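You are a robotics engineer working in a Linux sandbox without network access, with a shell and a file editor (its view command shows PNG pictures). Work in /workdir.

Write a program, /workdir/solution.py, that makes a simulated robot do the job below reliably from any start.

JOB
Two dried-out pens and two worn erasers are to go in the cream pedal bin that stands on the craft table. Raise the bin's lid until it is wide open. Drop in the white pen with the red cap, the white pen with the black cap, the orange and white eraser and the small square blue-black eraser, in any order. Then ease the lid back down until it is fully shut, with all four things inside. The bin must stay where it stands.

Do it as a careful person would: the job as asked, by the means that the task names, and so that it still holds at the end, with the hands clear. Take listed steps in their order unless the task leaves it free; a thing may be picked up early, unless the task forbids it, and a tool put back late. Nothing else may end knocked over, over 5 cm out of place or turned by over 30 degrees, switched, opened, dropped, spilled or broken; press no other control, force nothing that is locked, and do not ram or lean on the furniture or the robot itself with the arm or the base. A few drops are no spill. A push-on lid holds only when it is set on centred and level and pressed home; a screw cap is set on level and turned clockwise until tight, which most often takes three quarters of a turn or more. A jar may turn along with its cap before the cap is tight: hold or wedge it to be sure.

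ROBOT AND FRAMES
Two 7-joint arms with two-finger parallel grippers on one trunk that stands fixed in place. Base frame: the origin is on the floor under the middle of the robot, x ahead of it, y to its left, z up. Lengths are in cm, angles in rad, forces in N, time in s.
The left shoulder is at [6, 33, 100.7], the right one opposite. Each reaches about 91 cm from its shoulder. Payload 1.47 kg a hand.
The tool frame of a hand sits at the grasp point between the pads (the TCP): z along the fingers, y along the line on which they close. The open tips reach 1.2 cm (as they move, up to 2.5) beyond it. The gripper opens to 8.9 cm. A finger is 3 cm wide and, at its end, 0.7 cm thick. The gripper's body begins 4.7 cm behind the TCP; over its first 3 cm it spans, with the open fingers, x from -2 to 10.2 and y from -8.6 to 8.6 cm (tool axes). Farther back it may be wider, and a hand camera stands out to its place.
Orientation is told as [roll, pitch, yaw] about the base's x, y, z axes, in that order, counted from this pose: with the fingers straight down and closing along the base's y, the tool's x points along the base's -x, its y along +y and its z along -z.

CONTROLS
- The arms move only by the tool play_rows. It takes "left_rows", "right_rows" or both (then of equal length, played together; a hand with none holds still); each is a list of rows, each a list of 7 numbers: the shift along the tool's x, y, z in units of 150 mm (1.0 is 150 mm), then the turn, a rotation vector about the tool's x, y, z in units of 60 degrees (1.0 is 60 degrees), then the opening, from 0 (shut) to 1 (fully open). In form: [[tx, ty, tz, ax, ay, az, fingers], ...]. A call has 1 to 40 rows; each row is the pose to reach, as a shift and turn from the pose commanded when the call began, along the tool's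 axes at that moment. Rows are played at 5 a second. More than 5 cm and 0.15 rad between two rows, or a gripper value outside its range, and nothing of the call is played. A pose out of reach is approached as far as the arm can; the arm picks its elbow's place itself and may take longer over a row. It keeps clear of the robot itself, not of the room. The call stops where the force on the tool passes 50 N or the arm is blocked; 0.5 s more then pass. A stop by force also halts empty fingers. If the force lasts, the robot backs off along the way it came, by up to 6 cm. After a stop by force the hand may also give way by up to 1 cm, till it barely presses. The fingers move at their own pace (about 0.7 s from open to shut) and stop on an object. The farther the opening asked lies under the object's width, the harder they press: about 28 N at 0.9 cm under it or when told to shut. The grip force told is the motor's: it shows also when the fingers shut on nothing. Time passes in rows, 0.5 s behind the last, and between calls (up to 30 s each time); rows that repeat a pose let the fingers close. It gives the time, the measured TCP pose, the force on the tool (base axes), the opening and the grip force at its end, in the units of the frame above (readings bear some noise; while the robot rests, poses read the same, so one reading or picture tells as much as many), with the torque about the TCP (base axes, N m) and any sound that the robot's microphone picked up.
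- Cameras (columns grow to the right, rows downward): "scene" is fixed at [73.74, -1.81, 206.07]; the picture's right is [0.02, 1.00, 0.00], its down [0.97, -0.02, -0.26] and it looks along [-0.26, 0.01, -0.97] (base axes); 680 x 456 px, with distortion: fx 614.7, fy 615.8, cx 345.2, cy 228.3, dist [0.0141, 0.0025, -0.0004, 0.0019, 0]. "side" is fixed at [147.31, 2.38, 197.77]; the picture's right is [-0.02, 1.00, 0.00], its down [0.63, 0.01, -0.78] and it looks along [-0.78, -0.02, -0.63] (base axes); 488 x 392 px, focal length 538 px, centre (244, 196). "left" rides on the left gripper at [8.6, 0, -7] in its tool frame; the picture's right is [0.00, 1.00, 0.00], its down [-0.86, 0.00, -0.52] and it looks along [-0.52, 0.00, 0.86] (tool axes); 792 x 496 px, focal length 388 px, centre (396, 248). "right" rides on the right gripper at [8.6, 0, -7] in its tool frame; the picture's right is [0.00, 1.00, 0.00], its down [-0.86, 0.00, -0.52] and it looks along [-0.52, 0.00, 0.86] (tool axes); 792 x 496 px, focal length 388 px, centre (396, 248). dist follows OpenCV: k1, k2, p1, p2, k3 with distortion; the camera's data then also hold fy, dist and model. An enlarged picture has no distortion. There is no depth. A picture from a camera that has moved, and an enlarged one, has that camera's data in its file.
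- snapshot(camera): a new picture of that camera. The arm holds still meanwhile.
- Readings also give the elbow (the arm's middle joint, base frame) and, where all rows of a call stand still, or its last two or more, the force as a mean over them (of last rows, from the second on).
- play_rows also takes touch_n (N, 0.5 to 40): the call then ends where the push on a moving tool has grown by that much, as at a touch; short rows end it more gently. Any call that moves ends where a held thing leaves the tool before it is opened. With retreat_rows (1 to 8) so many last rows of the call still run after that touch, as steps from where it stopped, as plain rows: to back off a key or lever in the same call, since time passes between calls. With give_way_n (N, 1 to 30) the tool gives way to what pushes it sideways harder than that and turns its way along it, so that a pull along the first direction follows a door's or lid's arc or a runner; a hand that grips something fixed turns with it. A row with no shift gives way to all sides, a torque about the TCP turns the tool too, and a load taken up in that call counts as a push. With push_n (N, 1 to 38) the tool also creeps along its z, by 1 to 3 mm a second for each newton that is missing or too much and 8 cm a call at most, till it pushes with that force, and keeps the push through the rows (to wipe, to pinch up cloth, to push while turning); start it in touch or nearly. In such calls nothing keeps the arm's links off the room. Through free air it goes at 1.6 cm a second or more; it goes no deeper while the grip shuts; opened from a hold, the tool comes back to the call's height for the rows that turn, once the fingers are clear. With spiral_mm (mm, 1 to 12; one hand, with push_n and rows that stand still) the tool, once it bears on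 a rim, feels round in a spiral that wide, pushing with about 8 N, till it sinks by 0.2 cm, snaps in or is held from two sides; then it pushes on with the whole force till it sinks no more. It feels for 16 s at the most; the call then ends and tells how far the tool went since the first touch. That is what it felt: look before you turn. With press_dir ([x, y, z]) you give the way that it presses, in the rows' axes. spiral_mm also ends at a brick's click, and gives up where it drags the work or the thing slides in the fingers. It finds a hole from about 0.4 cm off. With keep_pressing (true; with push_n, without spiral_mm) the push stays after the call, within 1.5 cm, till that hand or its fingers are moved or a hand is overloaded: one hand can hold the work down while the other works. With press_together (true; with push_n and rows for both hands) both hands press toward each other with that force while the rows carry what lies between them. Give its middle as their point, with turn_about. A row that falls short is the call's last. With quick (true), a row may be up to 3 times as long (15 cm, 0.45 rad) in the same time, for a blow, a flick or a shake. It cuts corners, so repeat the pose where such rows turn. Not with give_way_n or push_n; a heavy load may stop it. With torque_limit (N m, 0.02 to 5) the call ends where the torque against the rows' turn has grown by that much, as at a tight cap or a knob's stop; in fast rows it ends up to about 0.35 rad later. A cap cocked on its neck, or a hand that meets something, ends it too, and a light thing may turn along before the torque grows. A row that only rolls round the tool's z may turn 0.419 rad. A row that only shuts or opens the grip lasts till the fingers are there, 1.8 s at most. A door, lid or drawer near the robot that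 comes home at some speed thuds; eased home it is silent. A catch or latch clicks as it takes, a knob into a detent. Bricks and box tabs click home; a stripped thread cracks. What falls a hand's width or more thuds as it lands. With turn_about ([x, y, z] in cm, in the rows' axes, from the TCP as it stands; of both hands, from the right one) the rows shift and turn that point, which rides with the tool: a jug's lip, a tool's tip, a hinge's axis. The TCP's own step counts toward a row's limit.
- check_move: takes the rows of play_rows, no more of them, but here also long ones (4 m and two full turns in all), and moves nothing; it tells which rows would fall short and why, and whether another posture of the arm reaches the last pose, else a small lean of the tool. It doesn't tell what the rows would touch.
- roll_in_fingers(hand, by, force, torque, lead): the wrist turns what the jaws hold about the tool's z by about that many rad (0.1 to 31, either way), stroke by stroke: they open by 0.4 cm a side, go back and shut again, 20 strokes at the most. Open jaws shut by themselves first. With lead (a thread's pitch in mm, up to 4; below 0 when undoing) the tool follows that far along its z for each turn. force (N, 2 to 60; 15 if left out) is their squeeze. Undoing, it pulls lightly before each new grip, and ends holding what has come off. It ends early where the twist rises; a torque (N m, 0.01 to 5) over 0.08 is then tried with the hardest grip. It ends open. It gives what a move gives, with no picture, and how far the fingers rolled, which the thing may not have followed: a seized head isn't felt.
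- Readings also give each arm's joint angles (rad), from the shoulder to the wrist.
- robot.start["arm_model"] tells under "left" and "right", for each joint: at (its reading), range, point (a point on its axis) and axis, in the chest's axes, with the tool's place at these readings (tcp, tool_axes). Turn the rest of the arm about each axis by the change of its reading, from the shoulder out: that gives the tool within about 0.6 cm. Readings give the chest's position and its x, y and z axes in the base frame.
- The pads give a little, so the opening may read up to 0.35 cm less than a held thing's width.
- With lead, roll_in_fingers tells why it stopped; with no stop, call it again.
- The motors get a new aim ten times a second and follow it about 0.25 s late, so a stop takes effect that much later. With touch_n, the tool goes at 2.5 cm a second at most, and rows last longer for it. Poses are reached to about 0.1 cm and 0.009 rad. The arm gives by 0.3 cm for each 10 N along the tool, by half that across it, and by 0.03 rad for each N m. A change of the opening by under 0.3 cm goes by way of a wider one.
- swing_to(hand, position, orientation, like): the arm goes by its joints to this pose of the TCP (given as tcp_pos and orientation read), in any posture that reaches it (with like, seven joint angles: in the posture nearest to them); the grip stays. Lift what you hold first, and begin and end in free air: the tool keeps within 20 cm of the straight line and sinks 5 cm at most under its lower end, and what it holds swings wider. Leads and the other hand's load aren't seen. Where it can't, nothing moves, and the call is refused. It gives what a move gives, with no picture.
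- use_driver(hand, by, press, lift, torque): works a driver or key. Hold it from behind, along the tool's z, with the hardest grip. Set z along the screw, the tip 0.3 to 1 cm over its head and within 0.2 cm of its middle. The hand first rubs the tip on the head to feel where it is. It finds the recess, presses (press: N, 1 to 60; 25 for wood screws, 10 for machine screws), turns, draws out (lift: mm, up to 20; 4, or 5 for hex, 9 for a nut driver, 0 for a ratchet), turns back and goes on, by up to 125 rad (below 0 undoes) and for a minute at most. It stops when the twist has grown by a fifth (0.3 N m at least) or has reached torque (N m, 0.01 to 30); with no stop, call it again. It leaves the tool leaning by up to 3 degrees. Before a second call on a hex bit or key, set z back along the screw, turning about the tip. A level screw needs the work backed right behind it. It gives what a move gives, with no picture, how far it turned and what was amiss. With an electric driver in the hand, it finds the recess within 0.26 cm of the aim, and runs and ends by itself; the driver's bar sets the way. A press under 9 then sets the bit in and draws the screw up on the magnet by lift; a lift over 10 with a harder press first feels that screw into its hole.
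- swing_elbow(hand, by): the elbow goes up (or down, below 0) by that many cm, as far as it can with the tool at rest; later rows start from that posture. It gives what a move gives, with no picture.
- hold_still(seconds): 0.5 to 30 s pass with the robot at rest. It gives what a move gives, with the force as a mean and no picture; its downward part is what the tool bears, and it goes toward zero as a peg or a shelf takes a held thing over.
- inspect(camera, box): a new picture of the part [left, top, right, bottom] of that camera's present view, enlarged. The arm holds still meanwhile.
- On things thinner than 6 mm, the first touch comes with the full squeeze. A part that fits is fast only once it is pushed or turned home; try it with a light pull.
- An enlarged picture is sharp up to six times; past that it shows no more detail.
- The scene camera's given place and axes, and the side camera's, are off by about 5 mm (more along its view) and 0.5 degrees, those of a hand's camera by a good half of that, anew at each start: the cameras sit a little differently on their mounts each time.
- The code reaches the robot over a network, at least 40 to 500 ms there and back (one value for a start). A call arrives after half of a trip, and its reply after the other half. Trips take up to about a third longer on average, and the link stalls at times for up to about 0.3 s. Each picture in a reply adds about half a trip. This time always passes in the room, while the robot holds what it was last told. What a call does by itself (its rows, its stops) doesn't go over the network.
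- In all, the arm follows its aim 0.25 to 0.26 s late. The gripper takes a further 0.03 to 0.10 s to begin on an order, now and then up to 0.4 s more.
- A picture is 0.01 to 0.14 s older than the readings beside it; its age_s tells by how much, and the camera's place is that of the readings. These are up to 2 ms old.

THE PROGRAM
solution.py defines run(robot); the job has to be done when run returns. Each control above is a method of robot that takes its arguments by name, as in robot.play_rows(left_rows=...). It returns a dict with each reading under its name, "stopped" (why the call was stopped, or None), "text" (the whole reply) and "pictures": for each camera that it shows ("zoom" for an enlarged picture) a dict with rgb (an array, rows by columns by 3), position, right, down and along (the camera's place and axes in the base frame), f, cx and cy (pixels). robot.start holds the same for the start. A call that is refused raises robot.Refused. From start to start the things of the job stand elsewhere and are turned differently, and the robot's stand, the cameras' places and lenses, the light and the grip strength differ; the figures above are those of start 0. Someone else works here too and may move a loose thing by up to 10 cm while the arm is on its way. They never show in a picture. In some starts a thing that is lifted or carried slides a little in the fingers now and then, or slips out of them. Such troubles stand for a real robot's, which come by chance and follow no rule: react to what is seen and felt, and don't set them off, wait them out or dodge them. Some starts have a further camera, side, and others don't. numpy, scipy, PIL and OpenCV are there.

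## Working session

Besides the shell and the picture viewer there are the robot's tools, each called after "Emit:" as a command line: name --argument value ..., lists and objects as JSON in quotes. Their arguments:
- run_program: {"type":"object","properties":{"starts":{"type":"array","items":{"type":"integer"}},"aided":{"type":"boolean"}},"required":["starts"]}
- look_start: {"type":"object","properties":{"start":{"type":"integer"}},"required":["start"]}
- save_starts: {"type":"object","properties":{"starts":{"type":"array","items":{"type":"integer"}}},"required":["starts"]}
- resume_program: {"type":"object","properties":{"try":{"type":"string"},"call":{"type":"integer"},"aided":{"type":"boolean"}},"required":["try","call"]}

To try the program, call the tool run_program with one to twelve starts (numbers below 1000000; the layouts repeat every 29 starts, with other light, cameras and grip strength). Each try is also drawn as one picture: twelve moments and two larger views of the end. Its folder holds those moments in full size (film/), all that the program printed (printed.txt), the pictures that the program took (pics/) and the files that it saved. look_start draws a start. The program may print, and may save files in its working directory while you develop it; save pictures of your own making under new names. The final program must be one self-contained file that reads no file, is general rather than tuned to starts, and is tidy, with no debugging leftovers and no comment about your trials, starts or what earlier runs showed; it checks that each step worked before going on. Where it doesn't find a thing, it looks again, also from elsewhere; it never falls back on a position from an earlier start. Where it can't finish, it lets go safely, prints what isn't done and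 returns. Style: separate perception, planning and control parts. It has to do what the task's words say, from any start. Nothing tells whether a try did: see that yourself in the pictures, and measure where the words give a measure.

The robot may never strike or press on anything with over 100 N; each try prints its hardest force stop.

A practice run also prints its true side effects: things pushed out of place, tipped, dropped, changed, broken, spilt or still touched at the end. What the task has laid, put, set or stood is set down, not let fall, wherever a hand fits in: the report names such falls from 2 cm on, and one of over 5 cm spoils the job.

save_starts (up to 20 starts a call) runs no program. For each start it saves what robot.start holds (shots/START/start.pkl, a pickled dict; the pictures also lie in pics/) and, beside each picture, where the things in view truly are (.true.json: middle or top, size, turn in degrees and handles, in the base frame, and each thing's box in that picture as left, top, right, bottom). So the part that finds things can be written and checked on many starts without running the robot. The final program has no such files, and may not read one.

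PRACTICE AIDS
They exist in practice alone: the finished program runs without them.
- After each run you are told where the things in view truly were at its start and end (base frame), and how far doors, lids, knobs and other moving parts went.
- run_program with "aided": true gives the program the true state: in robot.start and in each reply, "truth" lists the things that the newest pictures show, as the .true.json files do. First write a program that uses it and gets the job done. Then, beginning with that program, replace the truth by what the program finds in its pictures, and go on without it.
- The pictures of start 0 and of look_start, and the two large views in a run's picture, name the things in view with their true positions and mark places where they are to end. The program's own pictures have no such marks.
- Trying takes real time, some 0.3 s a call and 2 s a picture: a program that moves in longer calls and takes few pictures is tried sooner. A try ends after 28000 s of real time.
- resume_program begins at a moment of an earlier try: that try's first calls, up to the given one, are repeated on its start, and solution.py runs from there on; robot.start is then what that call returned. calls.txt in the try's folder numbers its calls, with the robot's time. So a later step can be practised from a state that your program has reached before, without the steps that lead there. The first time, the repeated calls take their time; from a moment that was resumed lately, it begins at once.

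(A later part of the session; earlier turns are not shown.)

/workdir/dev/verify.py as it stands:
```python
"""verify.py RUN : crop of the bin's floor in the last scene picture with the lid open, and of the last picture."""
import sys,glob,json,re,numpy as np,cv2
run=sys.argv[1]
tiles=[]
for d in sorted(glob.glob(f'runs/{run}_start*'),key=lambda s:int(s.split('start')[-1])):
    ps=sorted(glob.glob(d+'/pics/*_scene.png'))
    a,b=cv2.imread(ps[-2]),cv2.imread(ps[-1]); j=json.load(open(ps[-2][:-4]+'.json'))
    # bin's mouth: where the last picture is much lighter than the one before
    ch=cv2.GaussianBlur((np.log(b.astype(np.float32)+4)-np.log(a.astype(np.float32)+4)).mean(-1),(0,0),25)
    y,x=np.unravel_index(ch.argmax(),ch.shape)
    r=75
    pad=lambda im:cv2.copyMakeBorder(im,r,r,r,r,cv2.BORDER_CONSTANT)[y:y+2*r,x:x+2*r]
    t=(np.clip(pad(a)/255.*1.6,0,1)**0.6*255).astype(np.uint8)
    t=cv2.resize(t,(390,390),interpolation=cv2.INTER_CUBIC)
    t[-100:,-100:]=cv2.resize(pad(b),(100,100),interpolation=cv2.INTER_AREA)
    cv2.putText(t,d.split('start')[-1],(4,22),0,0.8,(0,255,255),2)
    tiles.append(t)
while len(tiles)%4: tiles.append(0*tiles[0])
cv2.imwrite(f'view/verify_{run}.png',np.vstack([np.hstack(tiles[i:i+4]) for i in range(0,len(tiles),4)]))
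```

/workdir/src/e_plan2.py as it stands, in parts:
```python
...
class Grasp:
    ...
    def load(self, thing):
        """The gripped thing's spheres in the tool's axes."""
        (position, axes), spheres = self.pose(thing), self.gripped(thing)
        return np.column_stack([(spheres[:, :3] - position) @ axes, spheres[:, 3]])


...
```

View /workdir/view/verify_070.png

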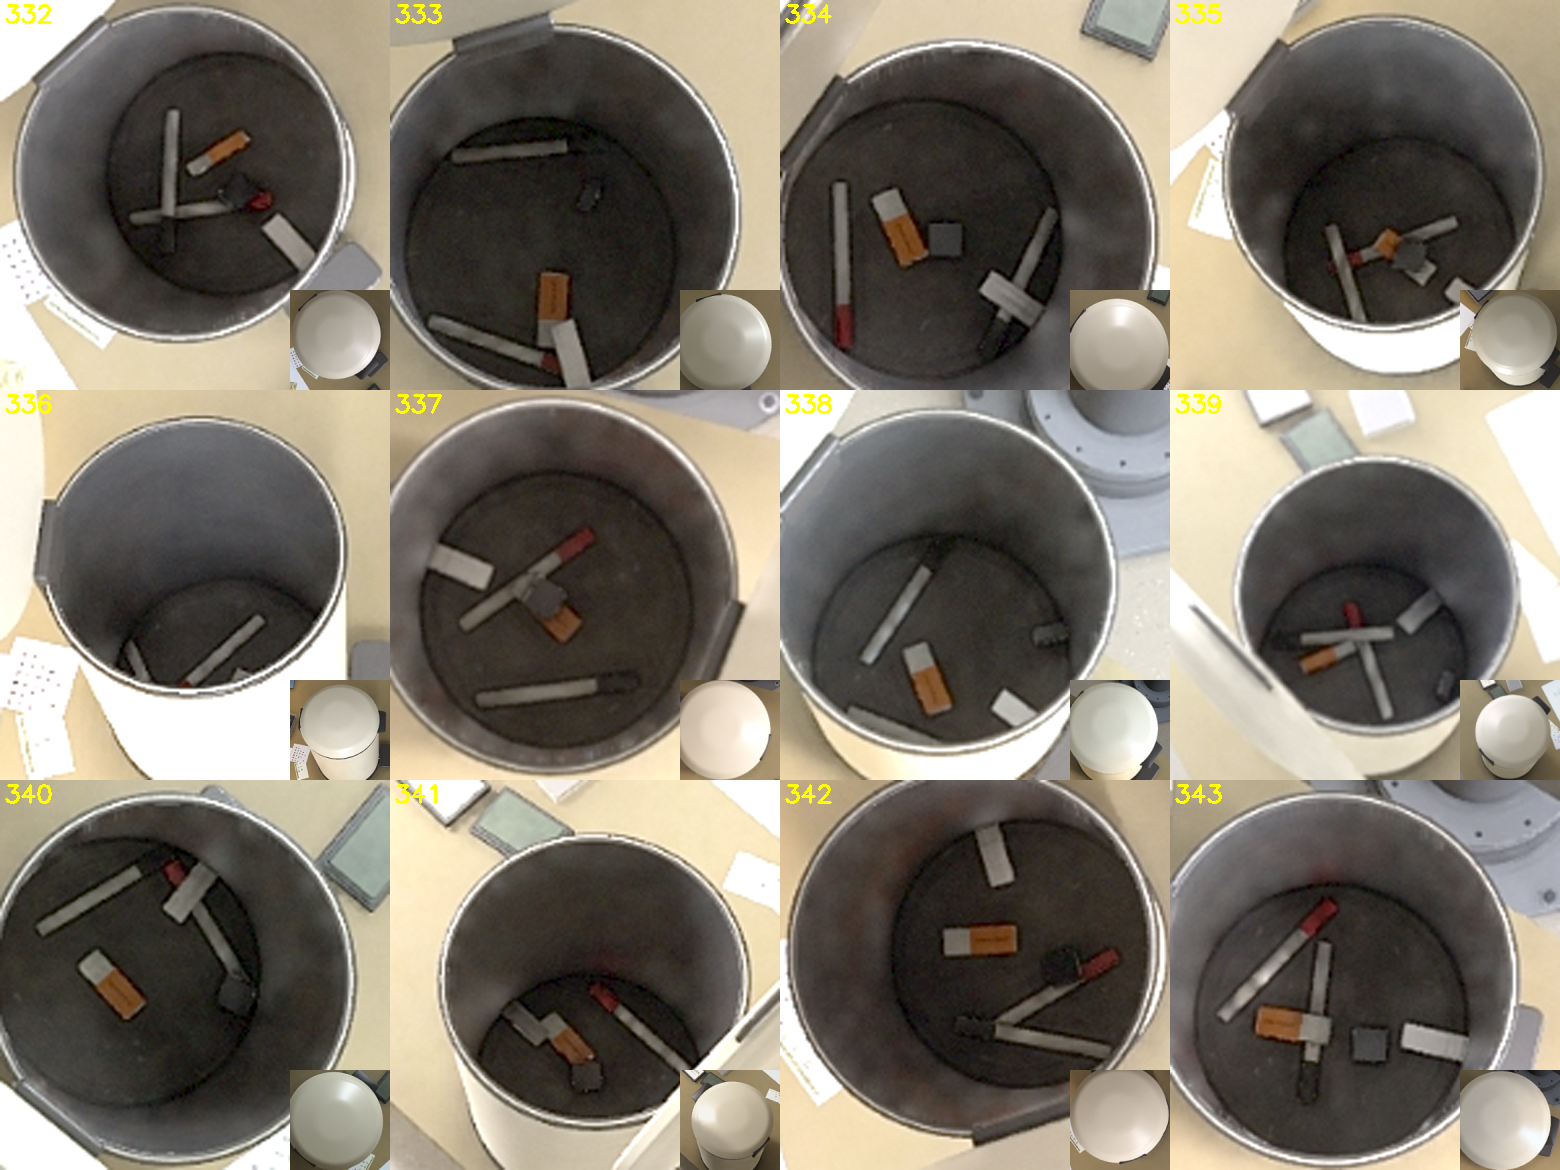

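Emit:
run_program --starts '[344,345,346,347,348,349,350,351,352,353,354,355]'

```text
start 344: the program ran to its end; ended at 413 s after 122 calls; force stops 0; side effects: none; picture: runs/071_start344/film.png
truly, at the start (base frame, cm): pedal bin lid middle [56.8, -11.9, 112.3], turned to -0.0 degrees (shut 0.0, open 94.0); eraser middle [60.6, 29.9, 76.6], turned -30.0 degrees; pedal bin middle [56.8, -11.8, 93.2], turned 3.0 degrees; navy eraser block middle [68.5, -35.5, 76.6], turned 39.0 degrees; black fine liner middle [47.1, -34.7, 76.6], turned 0.0 degrees; red fine liner middle [46.0, 16.4, 76.6], turned 0.0 degrees
truly, at the end (base frame, cm): pedal bin lid middle [56.8, -11.9, 112.3], turned to -0.0 degrees (shut 0.0, open 94.0); eraser middle [57.3, -12.7, 79.0], turned 3.0 degrees; pedal bin middle [56.8, -11.8, 93.2], turned 3.0 degrees; navy eraser block middle [55.9, -9.0, 79.6], turned 2.0 degrees; black fine liner middle [59.8, -7.1, 80.0], turned -168.0 degrees; red fine liner middle [56.8, -7.7, 79.0], turned -87.0 degrees
truly, parts that move: pedal bin lid turns from 0 (shut) to 94 (open) degrees: -0 at the start, -0 to 94 on the way, -0 at the end; pedal turns from 0 (shut) to 6 (open) degrees: -0 at the start, -0 to -0 on the way, -0 at the end; stamping platform lid turns from 0 (shut) to 115 (open) degrees: -0.2 at the start, -0.2 to -0.2 on the way, -0.2 at the end; heat tool switch slides from 0 (shut) to 8 (open) mm: 0 at the start, 0 to 0 on the way, 0 at the end; stamp cleaner pump slides from 0 (shut) to 6 (open) mm: -0 at the start, -0 to -0 on the way, -0 at the end
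Done: all four things are in the bin and its lid is shut.

start 345: the program ran to its end; ended at 527 s after 186 calls; force stops 0; side effects: none; picture: runs/071_start345/film.png
truly, at the start (base frame, cm): pedal bin lid middle [67.1, -1.0, 112.3], turned to -0.0 degrees (shut 0.0, open 94.0); eraser middle [44.2, 11.0, 76.6], turned -80.0 degrees; pedal bin middle [67.0, -1.0, 93.2], turned 93.0 degrees; navy eraser block middle [57.6, -27.4, 76.6], turned -130.0 degrees; black fine liner middle [47.1, -24.7, 76.6], turned 0.0 degrees; red fine liner middle [46.0, 26.4, 76.6], turned 0.0 degrees
truly, at the end (base frame, cm): pedal bin lid middle [67.1, -1.0, 112.3], turned to -0.0 degrees (shut 0.0, open 94.0); eraser middle [75.8, -1.2, 79.0], turned -119.0 degrees; pedal bin middle [67.0, -1.0, 93.2], turned 93.0 degrees; navy eraser block middle [62.3, 4.6, 79.0], turned 69.0 degrees
truly, parts that move: pedal bin lid turns from 0 (shut) to 94 (open) degrees: -0 at the start, -0 to 94 on the way, -0 at the end; pedal turns from 0 (shut) to 6 (open) degrees: -0 at the start, -0 to -0 on the way, -0 at the end; stamping platform lid turns from 0 (shut) to 115 (open) degrees: -0.2 at the start, -0.2 to -0.2 on the way, -0.2 at the end; heat tool switch slides from 0 (shut) to 8 (open) mm: 0 at the start, 0 to 0 on the way, 0 at the end; stamp cleaner pump slides from 0 (shut) to 6 (open) mm: -0 at the start, -0 to -0 on the way, -0 at the end
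Done: all four things are in the bin and its lid is shut.

start 346: the program ran to its end; ended at 468 s after 158 calls; force stops 0; side effects: none; picture: runs/071_start346/film.png
truly, at the start (base frame, cm): pedal bin lid middle [58.9, 2.7, 112.3], turned to -0.0 degrees (shut 0.0, open 94.0); eraser middle [50.6, 28.5, 76.6], turned -15.0 degrees; pedal bin middle [58.9, 2.8, 93.2], turned -3.0 degrees; navy eraser block middle [36.6, -7.1, 76.6], turned -4.0 degrees; black fine liner middle [42.1, -19.7, 76.6], turned 0.0 degrees; red fine liner middle [41.0, 31.4, 76.6], turned 0.0 degrees
truly, at the end (base frame, cm): pedal bin lid middle [58.9, 2.7, 112.3], turned to -0.0 degrees (shut 0.0, open 94.0); eraser middle [60.5, -2.4, 79.0], turned -42.0 degrees; pedal bin middle [58.9, 2.8, 93.2], turned -4.0 degrees; navy eraser block middle [58.4, 1.8, 79.0], turned -57.0 degrees
truly, parts that move: pedal bin lid turns from 0 (shut) to 94 (open) degrees: -0 at the start, -0 to 94 on the way, -0 at the end; pedal turns from 0 (shut) to 6 (open) degrees: -0 at the start, -0 to -0 on the way, -0 at the end; stamping platform lid turns from 0 (shut) to 115 (open) degrees: -0.2 at the start, -0.2 to -0.2 on the way, -0.2 at the end; stamp cleaner pump slides from 0 (shut) to 6 (open) mm: -0 at the start, -0 to -0 on the way, -0 at the end; heat tool switch slides from 0 (shut) to 8 (open) mm: 0 at the start, 0 to 0 on the way, 0 at the end
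The orange and white eraser has slipped out of the fingers.
Done: all four things are in the bin and its lid is shut.

start 347: the program ran to its end; ended at 476 s after 162 calls; force stops 0; side effects: none; picture: runs/071_start347/film.png
truly, at the start (base frame, cm): pedal bin lid middle [63.0, 4.6, 112.3], turned to -0.0 degrees (shut 0.0, open 94.0); eraser middle [57.7, 24.3, 76.6], turned 65.0 degrees; pedal bin middle [62.9, 4.6, 93.2], turned 76.0 degrees; navy eraser block middle [62.2, -33.1, 76.6], turned 55.0 degrees; black fine liner middle [52.1, -19.7, 76.6], turned 0.0 degrees; red fine liner middle [51.0, 31.4, 76.6], turned 0.0 degrees
truly, at the end (base frame, cm): pedal bin lid middle [63.0, 4.6, 112.3], turned to -0.0 degrees (shut 0.0, open 94.0); eraser middle [69.8, 2.7, 79.0], turned 73.0 degrees; pedal bin middle [62.9, 4.6, 93.2], turned 76.0 degrees; navy eraser block middle [65.7, 5.5, 79.4], turned -71.0 degrees; black fine liner middle [56.0, 9.3, 79.0], turned 140.0 degrees; red fine liner middle [67.2, 0.3, 79.0], turned 168.0 degrees
truly, parts that move: pedal bin lid turns from 0 (shut) to 94 (open) degrees: -0 at the start, -0 to 94 on the way, -0 at the end; pedal turns from 0 (shut) to 6 (open) degrees: -0 at the start, -0 to -0 on the way, -0 at the end; stamp cleaner pump slides from 0 (shut) to 6 (open) mm: -0 at the start, -0 to -0 on the way, -0 at the end; heat tool switch slides from 0 (shut) to 8 (open) mm: 0 at the start, 0 to 0 on the way, 0 at the end; seal press lever turns from 24 (shut) to 0 (open) degrees: 24 at the start, 24 to 24 on the way, 24 at the end
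Done: all four things are in the bin and its lid is shut.

start 348: the program ran to its end; ended at 457 s after 156 calls; force stops 0; side effects: none; picture: runs/071_start348/film.png
truly, at the start (base frame, cm): pedal bin lid middle [58.8, -0.7, 112.3], turned to -0.0 degrees (shut 0.0, open 94.0); eraser middle [51.3, 19.9, 76.6], turned -24.0 degrees; pedal bin middle [58.7, -0.7, 93.2], turned 103.0 degrees; navy eraser block middle [56.0, -28.4, 76.6], turned 63.0 degrees; black fine liner middle [47.1, -24.7, 76.6], turned 0.0 degrees; red fine liner middle [46.0, 26.4, 76.6], turned 0.0 degrees
truly, at the end (base frame, cm): pedal bin lid middle [58.8, -0.7, 112.3], turned to -0.0 degrees (shut 0.0, open 94.0); eraser middle [53.4, -6.0, 79.0], turned -60.0 degrees; pedal bin middle [58.7, -0.7, 93.2], turned 103.0 degrees; navy eraser block middle [56.6, -5.8, 79.0], turned -133.0 degrees; black fine liner middle [53.8, 3.0, 79.0], turned -28.0 degrees; red fine liner middle [63.7, -1.9, 79.0], turned 171.0 degrees
truly, parts that move: pedal bin lid turns from 0 (shut) to 94 (open) degrees: -0 at the start, -0 to 94 on the way, -0 at the end; pedal turns from 0 (shut) to 6 (open) degrees: -0 at the start, -0 to -0 on the way, -0 at the end; heat tool switch slides from 0 (shut) to 8 (open) mm: 0 at the start, 0 to 0 on the way, 0 at the end
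Done: all four things are in the bin and its lid is shut.

start 349: the program ran to its end; ended at 509 s after 174 calls; force stops 0; side effects: none; picture: runs/071_start349/film.png
truly, at the start (base frame, cm): pedal bin lid middle [58.9, -10.8, 112.3], turned to -0.0 degrees (shut 0.0, open 94.0); eraser middle [45.5, 26.2, 76.6], turned 66.0 degrees; pedal bin middle [58.8, -10.8, 93.2], turned 87.0 degrees; navy eraser block middle [36.6, -27.6, 76.6], turned 168.0 degrees; black fine liner middle [42.1, -39.7, 76.6], turned 0.0 degrees; red fine liner middle [41.0, 11.4, 76.6], turned 0.0 degrees
truly, at the end (base frame, cm): pedal bin lid middle [58.9, -10.8, 112.3], turned to -0.0 degrees (shut 0.0, open 94.0); eraser middle [60.1, -18.5, 79.8], turned 39.0 degrees; pedal bin middle [58.8, -10.8, 93.2], turned 87.0 degrees; navy eraser block middle [59.8, -10.5, 79.0], turned 78.0 degrees
truly, parts that move: pedal bin lid turns from 0 (shut) to 94 (open) degrees: -0 at the start, -0 to 94 on the way, -0 at the end; pedal turns from 0 (shut) to 6 (open) degrees: -0 at the start, -0 to -0 on the way, -0 at the end; stamping platform lid turns from 0 (shut) to 115 (open) degrees: -0.2 at the start, -0.2 to -0.2 on the way, -0.2 at the end; stamp cleaner pump slides from 0 (shut) to 6 (open) mm: -0 at the start, -0 to -0 on the way, -0 at the end; embossing machine crank turns from 0 (shut) to 360 (open) degrees: 0 at the start, 0 to 0 on the way, 0 at the end
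Done: all four things are in the bin and its lid is shut.

start 350: the program ran to its end; ended at 399 s after 150 calls; force stops 0; side effects: none; picture: runs/071_start350/film.png
truly, at the start (base frame, cm): pedal bin lid middle [57.8, 1.2, 112.3], turned to -0.0 degrees (shut 0.0, open 94.0); eraser middle [59.1, 32.6, 76.6], turned 172.0 degrees; pedal bin middle [57.7, 1.2, 93.2], turned 88.0 degrees; navy eraser block middle [54.7, -32.6, 76.6], turned 27.0 degrees; black fine liner middle [47.1, -24.7, 76.6], turned 0.0 degrees; red fine liner middle [46.0, 26.4, 76.6], turned 0.0 degrees
truly, at the end (base frame, cm): pedal bin lid middle [57.8, 1.2, 112.3], turned to -0.0 degrees (shut 0.0, open 94.0); eraser middle [57.2, 0.1, 79.0], turned 95.0 degrees; pedal bin middle [57.7, 1.2, 93.2], turned 88.0 degrees; navy eraser block middle [56.6, 0.1, 80.1], turned -33.0 degrees; black fine liner middle [59.6, 0.9, 79.0], turned -169.0 degrees; red fine liner middle [54.0, -0.4, 79.0], turned 2.0 degrees
truly, parts that move: pedal bin lid turns from 0 (shut) to 94 (open) degrees: -0 at the start, -0 to 94 on the way, -0 at the end; pedal turns from 0 (shut) to 6 (open) degrees: -0 at the start, -0 to -0 on the way, -0 at the end; heat tool switch slides from 0 (shut) to 8 (open) mm: 0 at the start, 0 to 0 on the way, 0 at the end; stamp cleaner pump slides from 0 (shut) to 6 (open) mm: -0 at the start, -0 to -0 on the way, -0 at the end; stamping platform lid turns from 0 (shut) to 115 (open) degrees: -0.2 at the start, -0.2 to -0.2 on the way, -0.2 at the end
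Done: all four things are in the bin and its lid is shut.

start 351: the program ran to its end; ended at 333 s after 126 calls; force stops 0; side effects: none; picture: runs/071_start351/film.png
truly, at the start (base frame, cm): pedal bin lid middle [53.7, 4.9, 112.3], turned to -0.0 degrees (shut 0.0, open 94.0); eraser middle [44.4, 42.0, 76.6], turned 177.0 degrees; pedal bin middle [53.8, 4.9, 93.2], turned -85.0 degrees; navy eraser block middle [45.9, -31.1, 76.6], turned 143.0 degrees; black fine liner middle [37.1, -19.7, 76.6], turned 0.0 degrees; red fine liner middle [36.0, 31.4, 76.6], turned 0.0 degrees
truly, at the end (base frame, cm): pedal bin lid middle [53.7, 4.9, 112.3], turned to -0.0 degrees (shut 0.0, open 94.0); eraser middle [51.7, 4.5, 79.0], turned -71.0 degrees; pedal bin middle [53.8, 4.9, 93.2], turned -85.0 degrees; navy eraser block middle [57.0, 5.3, 79.0], turned 95.0 degrees; red fine liner middle [60.7, 9.1, 79.0], turned -154.0 degrees
truly, parts that move: pedal bin lid turns from 0 (shut) to 94 (open) degrees: -0 at the start, -0 to 94 on the way, -0 at the end; pedal turns from 0 (shut) to 6 (open) degrees: -0 at the start, -0 to -0 on the way, -0 at the end; heat tool switch slides from 0 (shut) to 8 (open) mm: 0 at the start, 0 to 0 on the way, 0 at the end; stamp cleaner pump slides from 0 (shut) to 6 (open) mm: -0 at the start, -0 to -0 on the way, -0 at the end; stamping platform lid turns from 0 (shut) to 115 (open) degrees: -0.2 at the start, -0.2 to -0.2 on the way, -0.2 at the end
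Done: all four things are in the bin and its lid is shut.

start 352: the program ran to its end; ended at 407 s after 131 calls; force stops 0; side effects: none; picture: runs/071_start352/film.png
truly, at the start (base frame, cm): pedal bin lid middle [51.1, -0.5, 112.3], turned to -0.0 degrees (shut 0.0, open 94.0); eraser middle [41.4, 34.3, 76.6], turned 127.0 degrees; pedal bin middle [51.1, -0.4, 93.2], turned 0.0 degrees; navy eraser block middle [42.6, -19.9, 76.6], turned -39.0 degrees; black fine liner middle [32.1, -24.7, 76.6], turned 0.0 degrees; red fine liner middle [31.0, 26.4, 76.6], turned 0.0 degrees
truly, at the end (base frame, cm): pedal bin lid middle [51.1, -0.5, 112.3], turned to -0.0 degrees (shut 0.0, open 94.0); eraser middle [55.2, -2.4, 79.0], turned 102.0 degrees; pedal bin middle [51.1, -0.4, 93.2], turned 0.0 degrees; navy eraser block middle [52.1, -3.3, 79.8], turned -69.0 degrees; black fine liner middle [51.5, 0.1, 79.0], turned 149.0 degrees; red fine liner middle [58.2, -4.4, 79.0], turned -31.0 degrees
truly, parts that move: pedal bin lid turns from 0 (shut) to 94 (open) degrees: -0 at the start, -0 to 94 on the way, -0 at the end; pedal turns from 0 (shut) to 6 (open) degrees: -0 at the start, -0 to -0 on the way, -0 at the end; stamping platform lid turns from 0 (shut) to 115 (open) degrees: -0.2 at the start, -0.2 to -0.2 on the way, -0.2 at the end; heat tool switch slides from 0 (shut) to 8 (open) mm: 0 at the start, 0 to 0 on the way, 0 at the end
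Done: all four things are in the bin and its lid is shut.

start 353: the program ran to its end; ended at 361 s after 130 calls; force stops 0; side effects: none; picture: runs/071_start353/film.png
truly, at the start (base frame, cm): pedal bin lid middle [53.2, -11.2, 112.3], turned to -0.0 degrees (shut 0.0, open 94.0); eraser middle [44.9, 31.3, 76.6], turned -4.0 degrees; pedal bin middle [53.3, -11.2, 93.2], turned -83.0 degrees; navy eraser block middle [56.4, -34.4, 76.6], turned 66.0 degrees; black fine liner middle [37.1, -24.7, 76.6], turned 0.0 degrees; red fine liner middle [36.0, 26.4, 76.6], turned 0.0 degrees
truly, at the end (base frame, cm): pedal bin lid middle [53.2, -11.2, 112.3], turned to -0.0 degrees (shut 0.0, open 94.0); eraser middle [52.1, -6.6, 79.0], turned 169.0 degrees; pedal bin middle [53.3, -11.2, 93.2], turned -83.0 degrees; navy eraser block middle [57.9, -17.5, 79.0], turned 132.0 degrees; black fine liner middle [49.4, -7.9, 79.0], turned 73.0 degrees
truly, parts that move: pedal bin lid turns from 0 (shut) to 94 (open) degrees: -0 at the start, -0 to 94 on the way, -0 at the end; pedal turns from 0 (shut) to 6 (open) degrees: -0 at the start, -0 to -0 on the way, -0 at the end; heat tool switch slides from 0 (shut) to 8 (open) mm: 0 at the start, 0 to 0 on the way, 0 at the end; stamp cleaner pump slides from 0 (shut) to 6 (open) mm: -0 at the start, -0 to -0 on the way, -0 at the end; stamping platform lid turns from 0 (shut) to 115 (open) degrees: -0.2 at the start, -0.2 to -0.2 on the way, -0.2 at the end; seal press lever turns from 24 (shut) to 0 (open) degrees: 24 at the start, 24 to 24 on the way, 24 at the end
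Done: all four things are in the bin and its lid is shut.

start 354: the program ran to its end; ended at 413 s after 135 calls; force stops 0; side effects: none; picture: runs/071_start354/film.png
truly, at the start (base frame, cm): pedal bin lid middle [50.8, -4.8, 112.3], turned to -0.0 degrees (shut 0.0, open 94.0); eraser middle [32.0, -0.7, 76.6], turned 151.0 degrees; pedal bin middle [50.8, -4.7, 93.2], turned 9.0 degrees; navy eraser block middle [42.8, -28.7, 76.6], turned -174.0 degrees; black fine liner middle [37.1, -29.7, 76.6], turned 0.0 degrees; red fine liner middle [36.0, 21.4, 76.6], turned 0.0 degrees
truly, at the end (base frame, cm): pedal bin lid middle [50.8, -4.8, 112.3], turned to -0.0 degrees (shut 0.0, open 94.0); pedal bin middle [50.8, -4.7, 93.2], turned 9.0 degrees; navy eraser block middle [50.1, -10.0, 79.0], turned 98.0 degrees; red fine liner middle [54.1, -1.7, 79.0], turned 67.0 degrees
truly, parts that move: pedal bin lid turns from 0 (shut) to 94 (open) degrees: -0 at the start, -0 to 94 on the way, -0 at the end; pedal turns from 0 (shut) to 6 (open) degrees: -0 at the start, -0 to -0 on the way, -0 at the end; stamping platform lid turns from 0 (shut) to 115 (open) degrees: -0.2 at the start, -0.2 to -0.2 on the way, -0.2 at the end; heat tool switch slides from 0 (shut) to 8 (open) mm: 0 at the start, 0 to 0 on the way, 0 at the end; stamp cleaner pump slides from 0 (shut) to 6 (open) mm: -0 at the start, -0 to -0 on the way, -0 at the end
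Done: all four things are in the bin and its lid is shut.

start 355: the program ran to its end; ended at 454 s after 141 calls; force stops 0; side effects: none; picture: runs/071_start355/film.png
truly, at the start (base frame, cm): pedal bin lid middle [56.5, -1.4, 112.3], turned to -0.0 degrees (shut 0.0, open 94.0); eraser middle [48.1, 24.5, 76.6], turned -116.0 degrees; pedal bin middle [56.4, -1.4, 93.2], turned 87.0 degrees; navy eraser block middle [53.9, -36.1, 76.6], turned 130.0 degrees; black fine liner middle [37.1, -24.7, 76.6], turned 0.0 degrees; red fine liner middle [36.0, 26.4, 76.6], turned 0.0 degrees
truly, at the end (base frame, cm): pedal bin lid middle [56.5, -1.4, 112.3], turned to -0.0 degrees (shut 0.0, open 94.0); eraser middle [59.7, -1.5, 79.0], turned -120.0 degrees; pedal bin middle [56.4, -1.4, 93.2], turned 87.0 degrees; navy eraser block middle [65.4, -2.1, 79.8], turned 156.0 degrees; black fine liner middle [55.3, 6.7, 79.0], turned 94.0 degrees; red fine liner middle [55.5, -3.0, 79.0], turned -23.0 degrees
truly, parts that move: pedal bin lid turns from 0 (shut) to 94 (open) degrees: -0 at the start, -0 to 94 on the way, -0 at the end; pedal turns from 0 (shut) to 6 (open) degrees: -0 at the start, -0 to -0 on the way, -0 at the end; stamping platform lid turns from 0 (shut) to 115 (open) degrees: -0.2 at the start, -0.2 to -0.2 on the way, -0.2 at the end; stamp cleaner pump slides from 0 (shut) to 6 (open) mm: -0 at the start, -0 to -0 on the way, -0 at the end; seal press lever turns from 24 (shut) to 0 (open) degrees: 24 at the start, 24 to 24 on the way, 24 at the end; tag punch lever turns from 24 (shut) to 0 (open) degrees: 24 at the start, 24 to 24 on the way, 24 at the end
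Done: all four things are in the bin and its lid is shut.
```

```bash
cd /workdir && python dev/verify.py 071 && cmp solution.py dev/old/solution_v13.py && echo same; head -5 runs/071_start346/calls.txt; grep -il "thud" runs/0{69,70,71}_start*/*.txt; ls runs/071_start346
```

```text
same
1 3.8 s play_rows
2 4.8 s swing_elbow
3 10.2 s play_rows
4 11.2 s swing_to
5 11.3 s snapshot
calls.txt
film
film.png
pics
printed.txt
solution.py
```

View /workdir/view/verify_071.png

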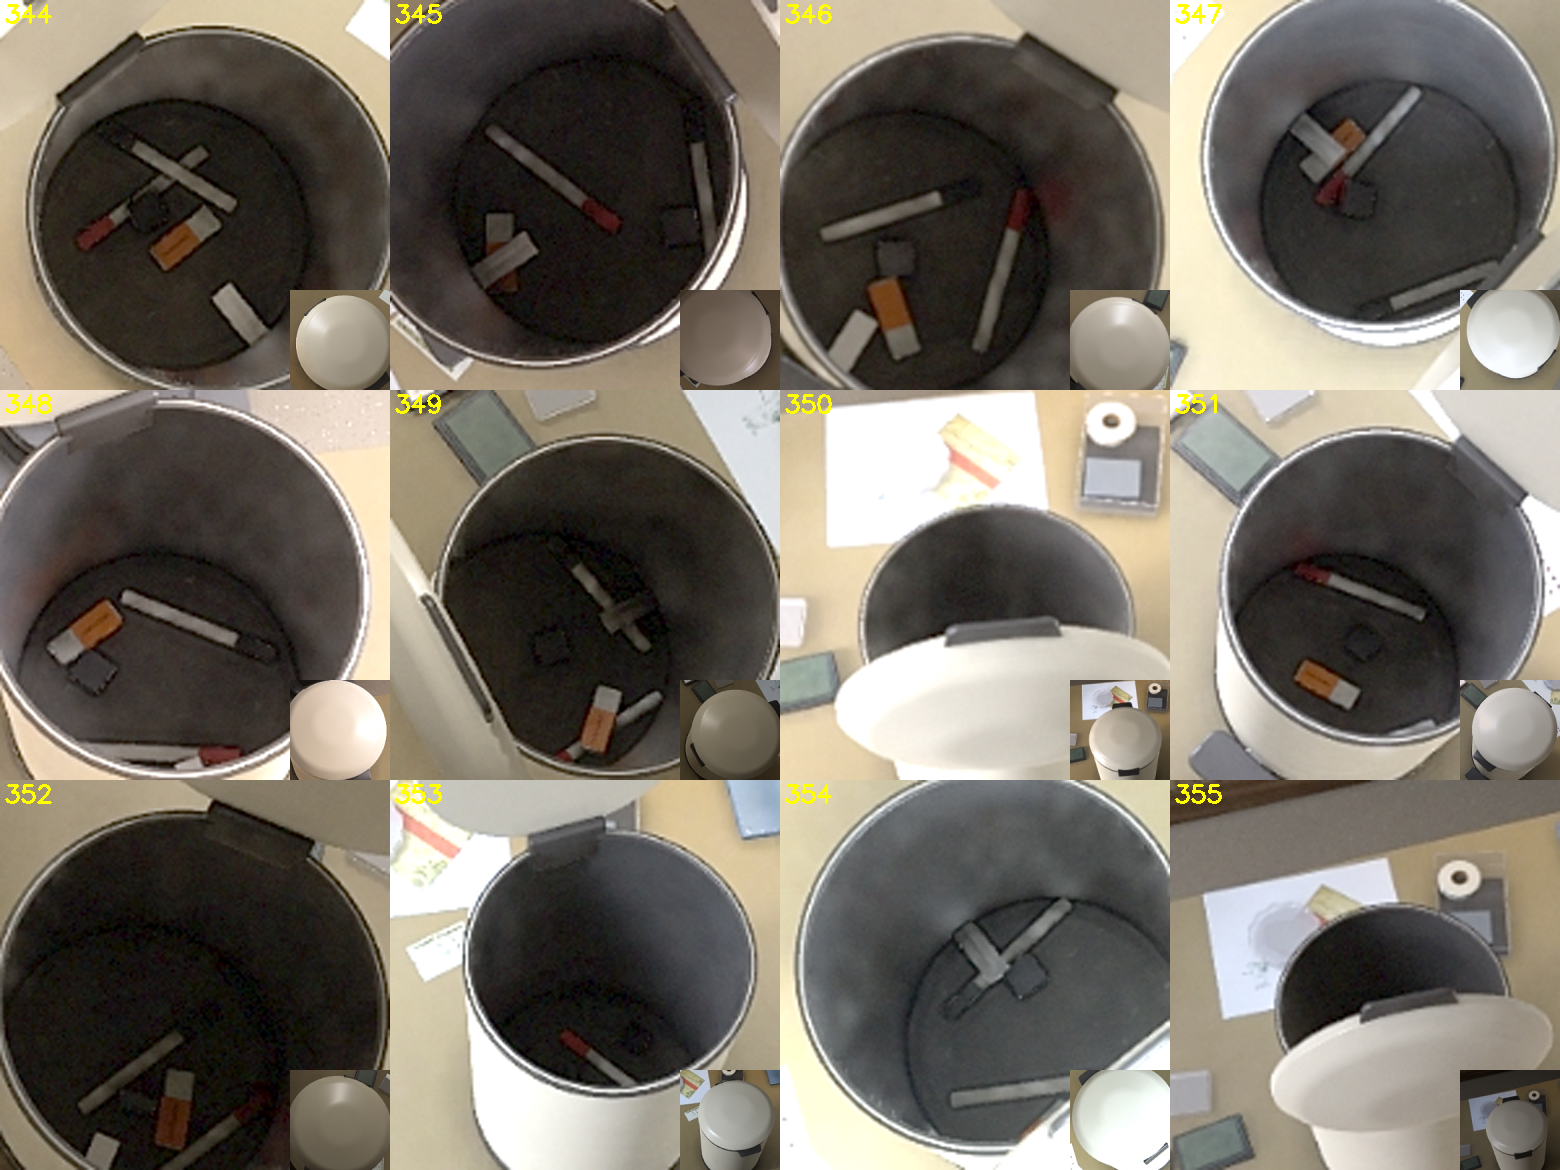

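```bash
cd /workdir && ls runs/071_start351/pics | grep png | tr '\n' ' '; echo; ls runs/071_start354/pics | grep png | tr '\n' ' '; echo; ls runs/071_start351/film; grep -n -i "thud\|sound" solution.py; grep -n "print(" solution.py
```

```text
000_left.png 000_right.png 000_scene.png 000_side.png 007_left.png 015_right.png 044_scene.png 045_side.png 046_scene.png 047_scene.png 052_left.png 055_left.png 071_scene.png 074_left.png 076_left.png 091_scene.png 094_left.png 097_left.png 114_scene.png 118_right.png 121_right.png 135_scene.png 158_scene.png 
000_left.png 000_right.png 000_scene.png 000_side.png 006_right.png 010_right.png 040_scene.png 041_side.png 042_scene.png 043_scene.png 048_left.png 051_left.png 067_scene.png 074_right.png 077_right.png 091_scene.png 096_right.png 098_right.png 113_side.png 114_scene.png 115_scene.png 116_scene.png 120_right.png 123_right.png 138_scene.png 163_scene.png 
00_0s.png
01_23s.png
02_46s.png
03_74s.png
04_86s.png
05_116s.png
06_132s.png
07_170s.png
08_212s.png
09_251s.png
10_287s.png
11_333s.png
1171:    sound = ((arm.apart(followed, path) < 7.0) & (np.abs(followed - path).max(1) < 0.8)
1174:    return len(path) if sound.all() else int(sound.argmin())
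1299:    sound = (plan for plan in plans[:80] if lid_way_is_clear(space, plan.posture + strays, plan, raising))
1300:    return list(islice(sound, 3)) or plans
1408:    worst, sound = np.full((len(q), 3), np.inf), np.ones(len(q), bool)
1417:        sound &= good & (bin_distance(space.bin, loads[..., :3] + shifts[:, None]).min(1) > load_gap)
1419:    return cost + NO_WAY * (2 * ~sound + (worst[:, 0] < 0.5) + (worst[:, 2] < 0.025))
1465:    index, at_entry, worst, sound = side_by_side[index], q, np.full((len(q), 3), np.inf), np.ones(len(q), bool)
1469:        sound &= good
1472:    cost[~sound | (worst[:, 0] < 1.2) | (worst[:, 2] < 0.025)] = np.inf
1596:        self.thuds = 0
1627:        self.thuds += "thud" in reply["text"]
1842:            thuds = self.driver.thuds
1844:            if self.driver.thuds > thuds:
1845:                print("Not done gently: a thud was heard while the lid was moved.")
2003:                thuds = driver.thuds
2010:                    return inside and driver.thuds > thuds
1845:                print("Not done gently: a thud was heard while the lid was moved.")
1929:            print(f"The {kind.name} fell over the bin and shows nowhere on the table; it is taken to be inside.")
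2019:            print(f"The {thing.kind.name} has slipped out of the fingers.")
2051:        print(f"Stopped with empty hands: {trouble}.")
2053:        print(f"Not done: the {kind.name} is not in the bin.")
2055:        print("Not done: the lid has not been shut on the things.")
2057:        print("Done: all four things are in the bin and its lid is shut.")
```

```bash
cd /workdir && cat > dev/v71.py <<'E'
import cv2,numpy as np,json
def crop(p,c,r=22,z=95):
    j=json.load(open(p[:-4]+'.json')); im=cv2.imread(p)
    g=lambda k:np.array(j[k],float)
    d=np.array(c+[z])-g('position'); a=d@g('along')
    x=int(j['cx']+j['f']*(d@g('right'))/a); y=int(j['cy']+j['f']*(d@g('down'))/a); R=int(j['f']*r/a)
    t=cv2.copyMakeBorder(im,R,R,R,R,cv2.BORDER_CONSTANT)[y:y+2*R,x:x+2*R]
    t=(np.clip(t/255.*1.6,0,1)**0.6*255).astype(np.uint8)
    t=cv2.resize(t,(390,390),interpolation=cv2.INTER_CUBIC)
    cv2.putText(t,p.split('start')[-1].replace('/pics/',' '),(4,22),0,0.7,(0,255,255),2)
    return t
rows=[[crop(f'runs/071_start351/pics/{n}_scene.png',[53.8,4.9]) for n in('071','091','114','135')],
      [crop(f'runs/071_start354/pics/{n}_scene.png',[50.8,-4.7]) for n in('067','091','116','138')]]
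cv2.imwrite('view/v71.png',np.vstack([np.hstack(r) for r in rows]))
E
python dev/v71.py
```

```text
(no output)
```

View /workdir/view/v71.png

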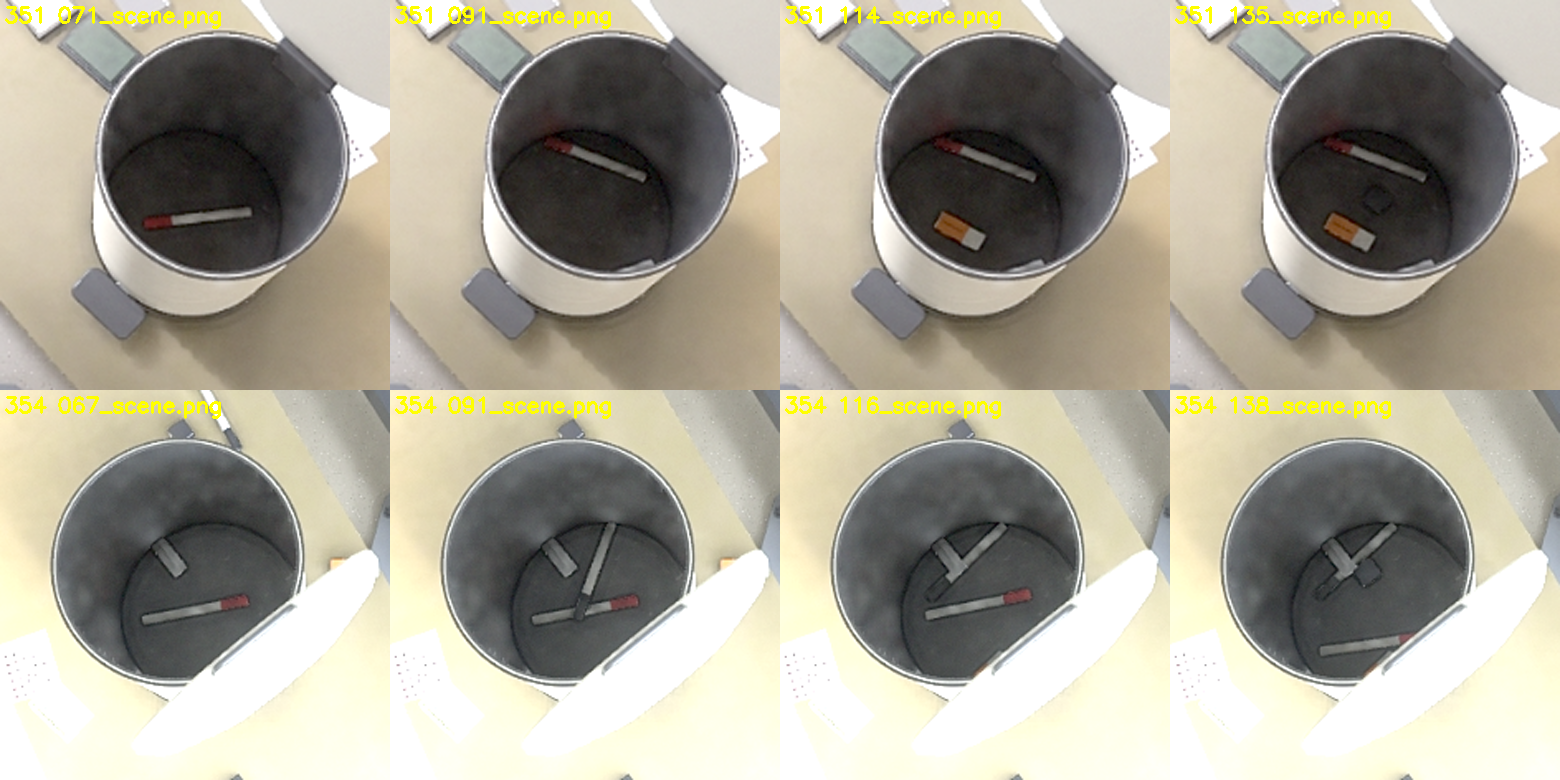

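View /workdir/runs/071_start351/film.png

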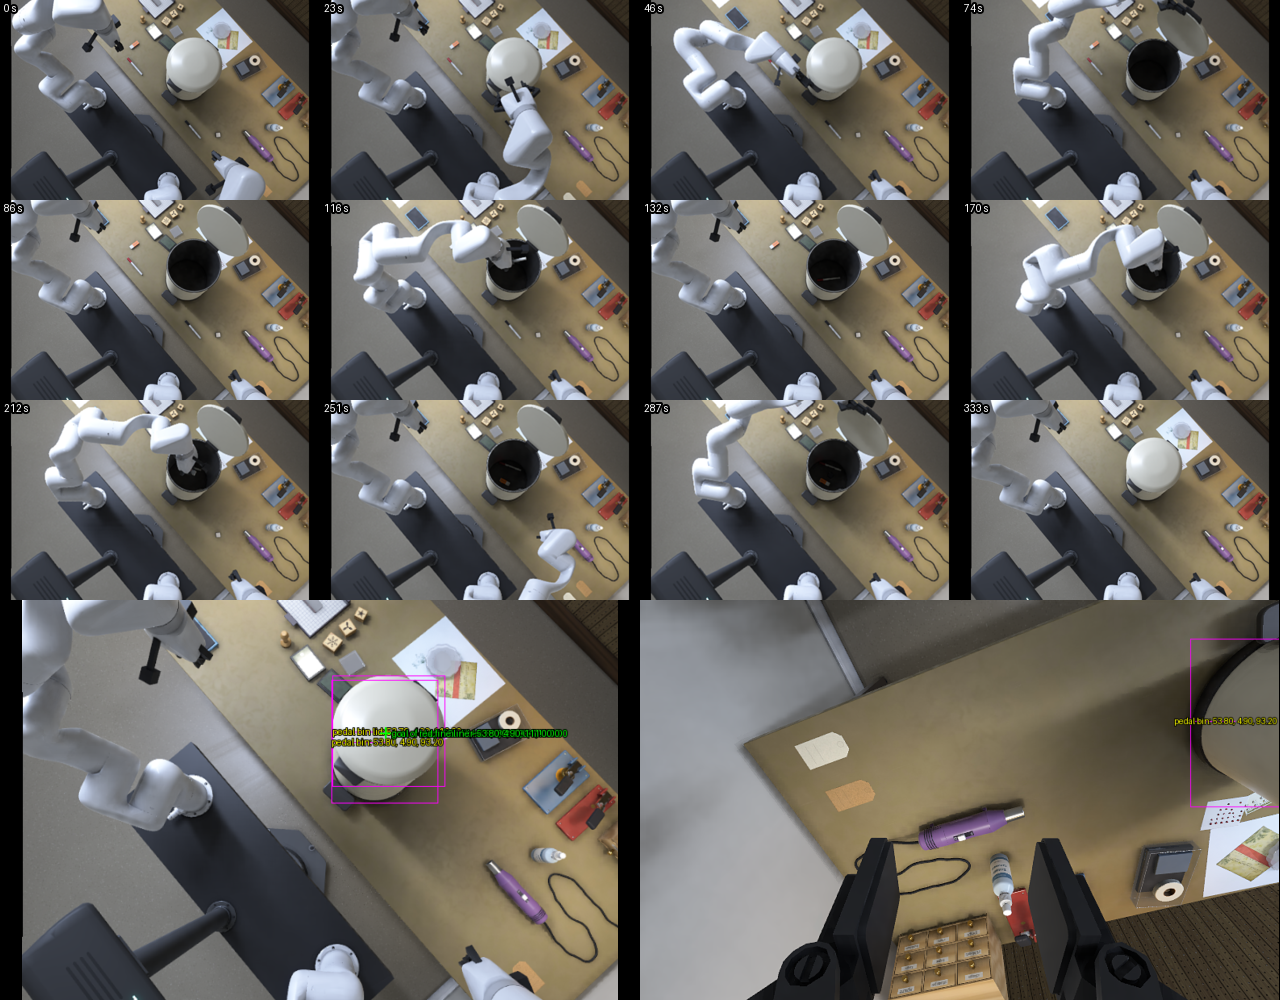

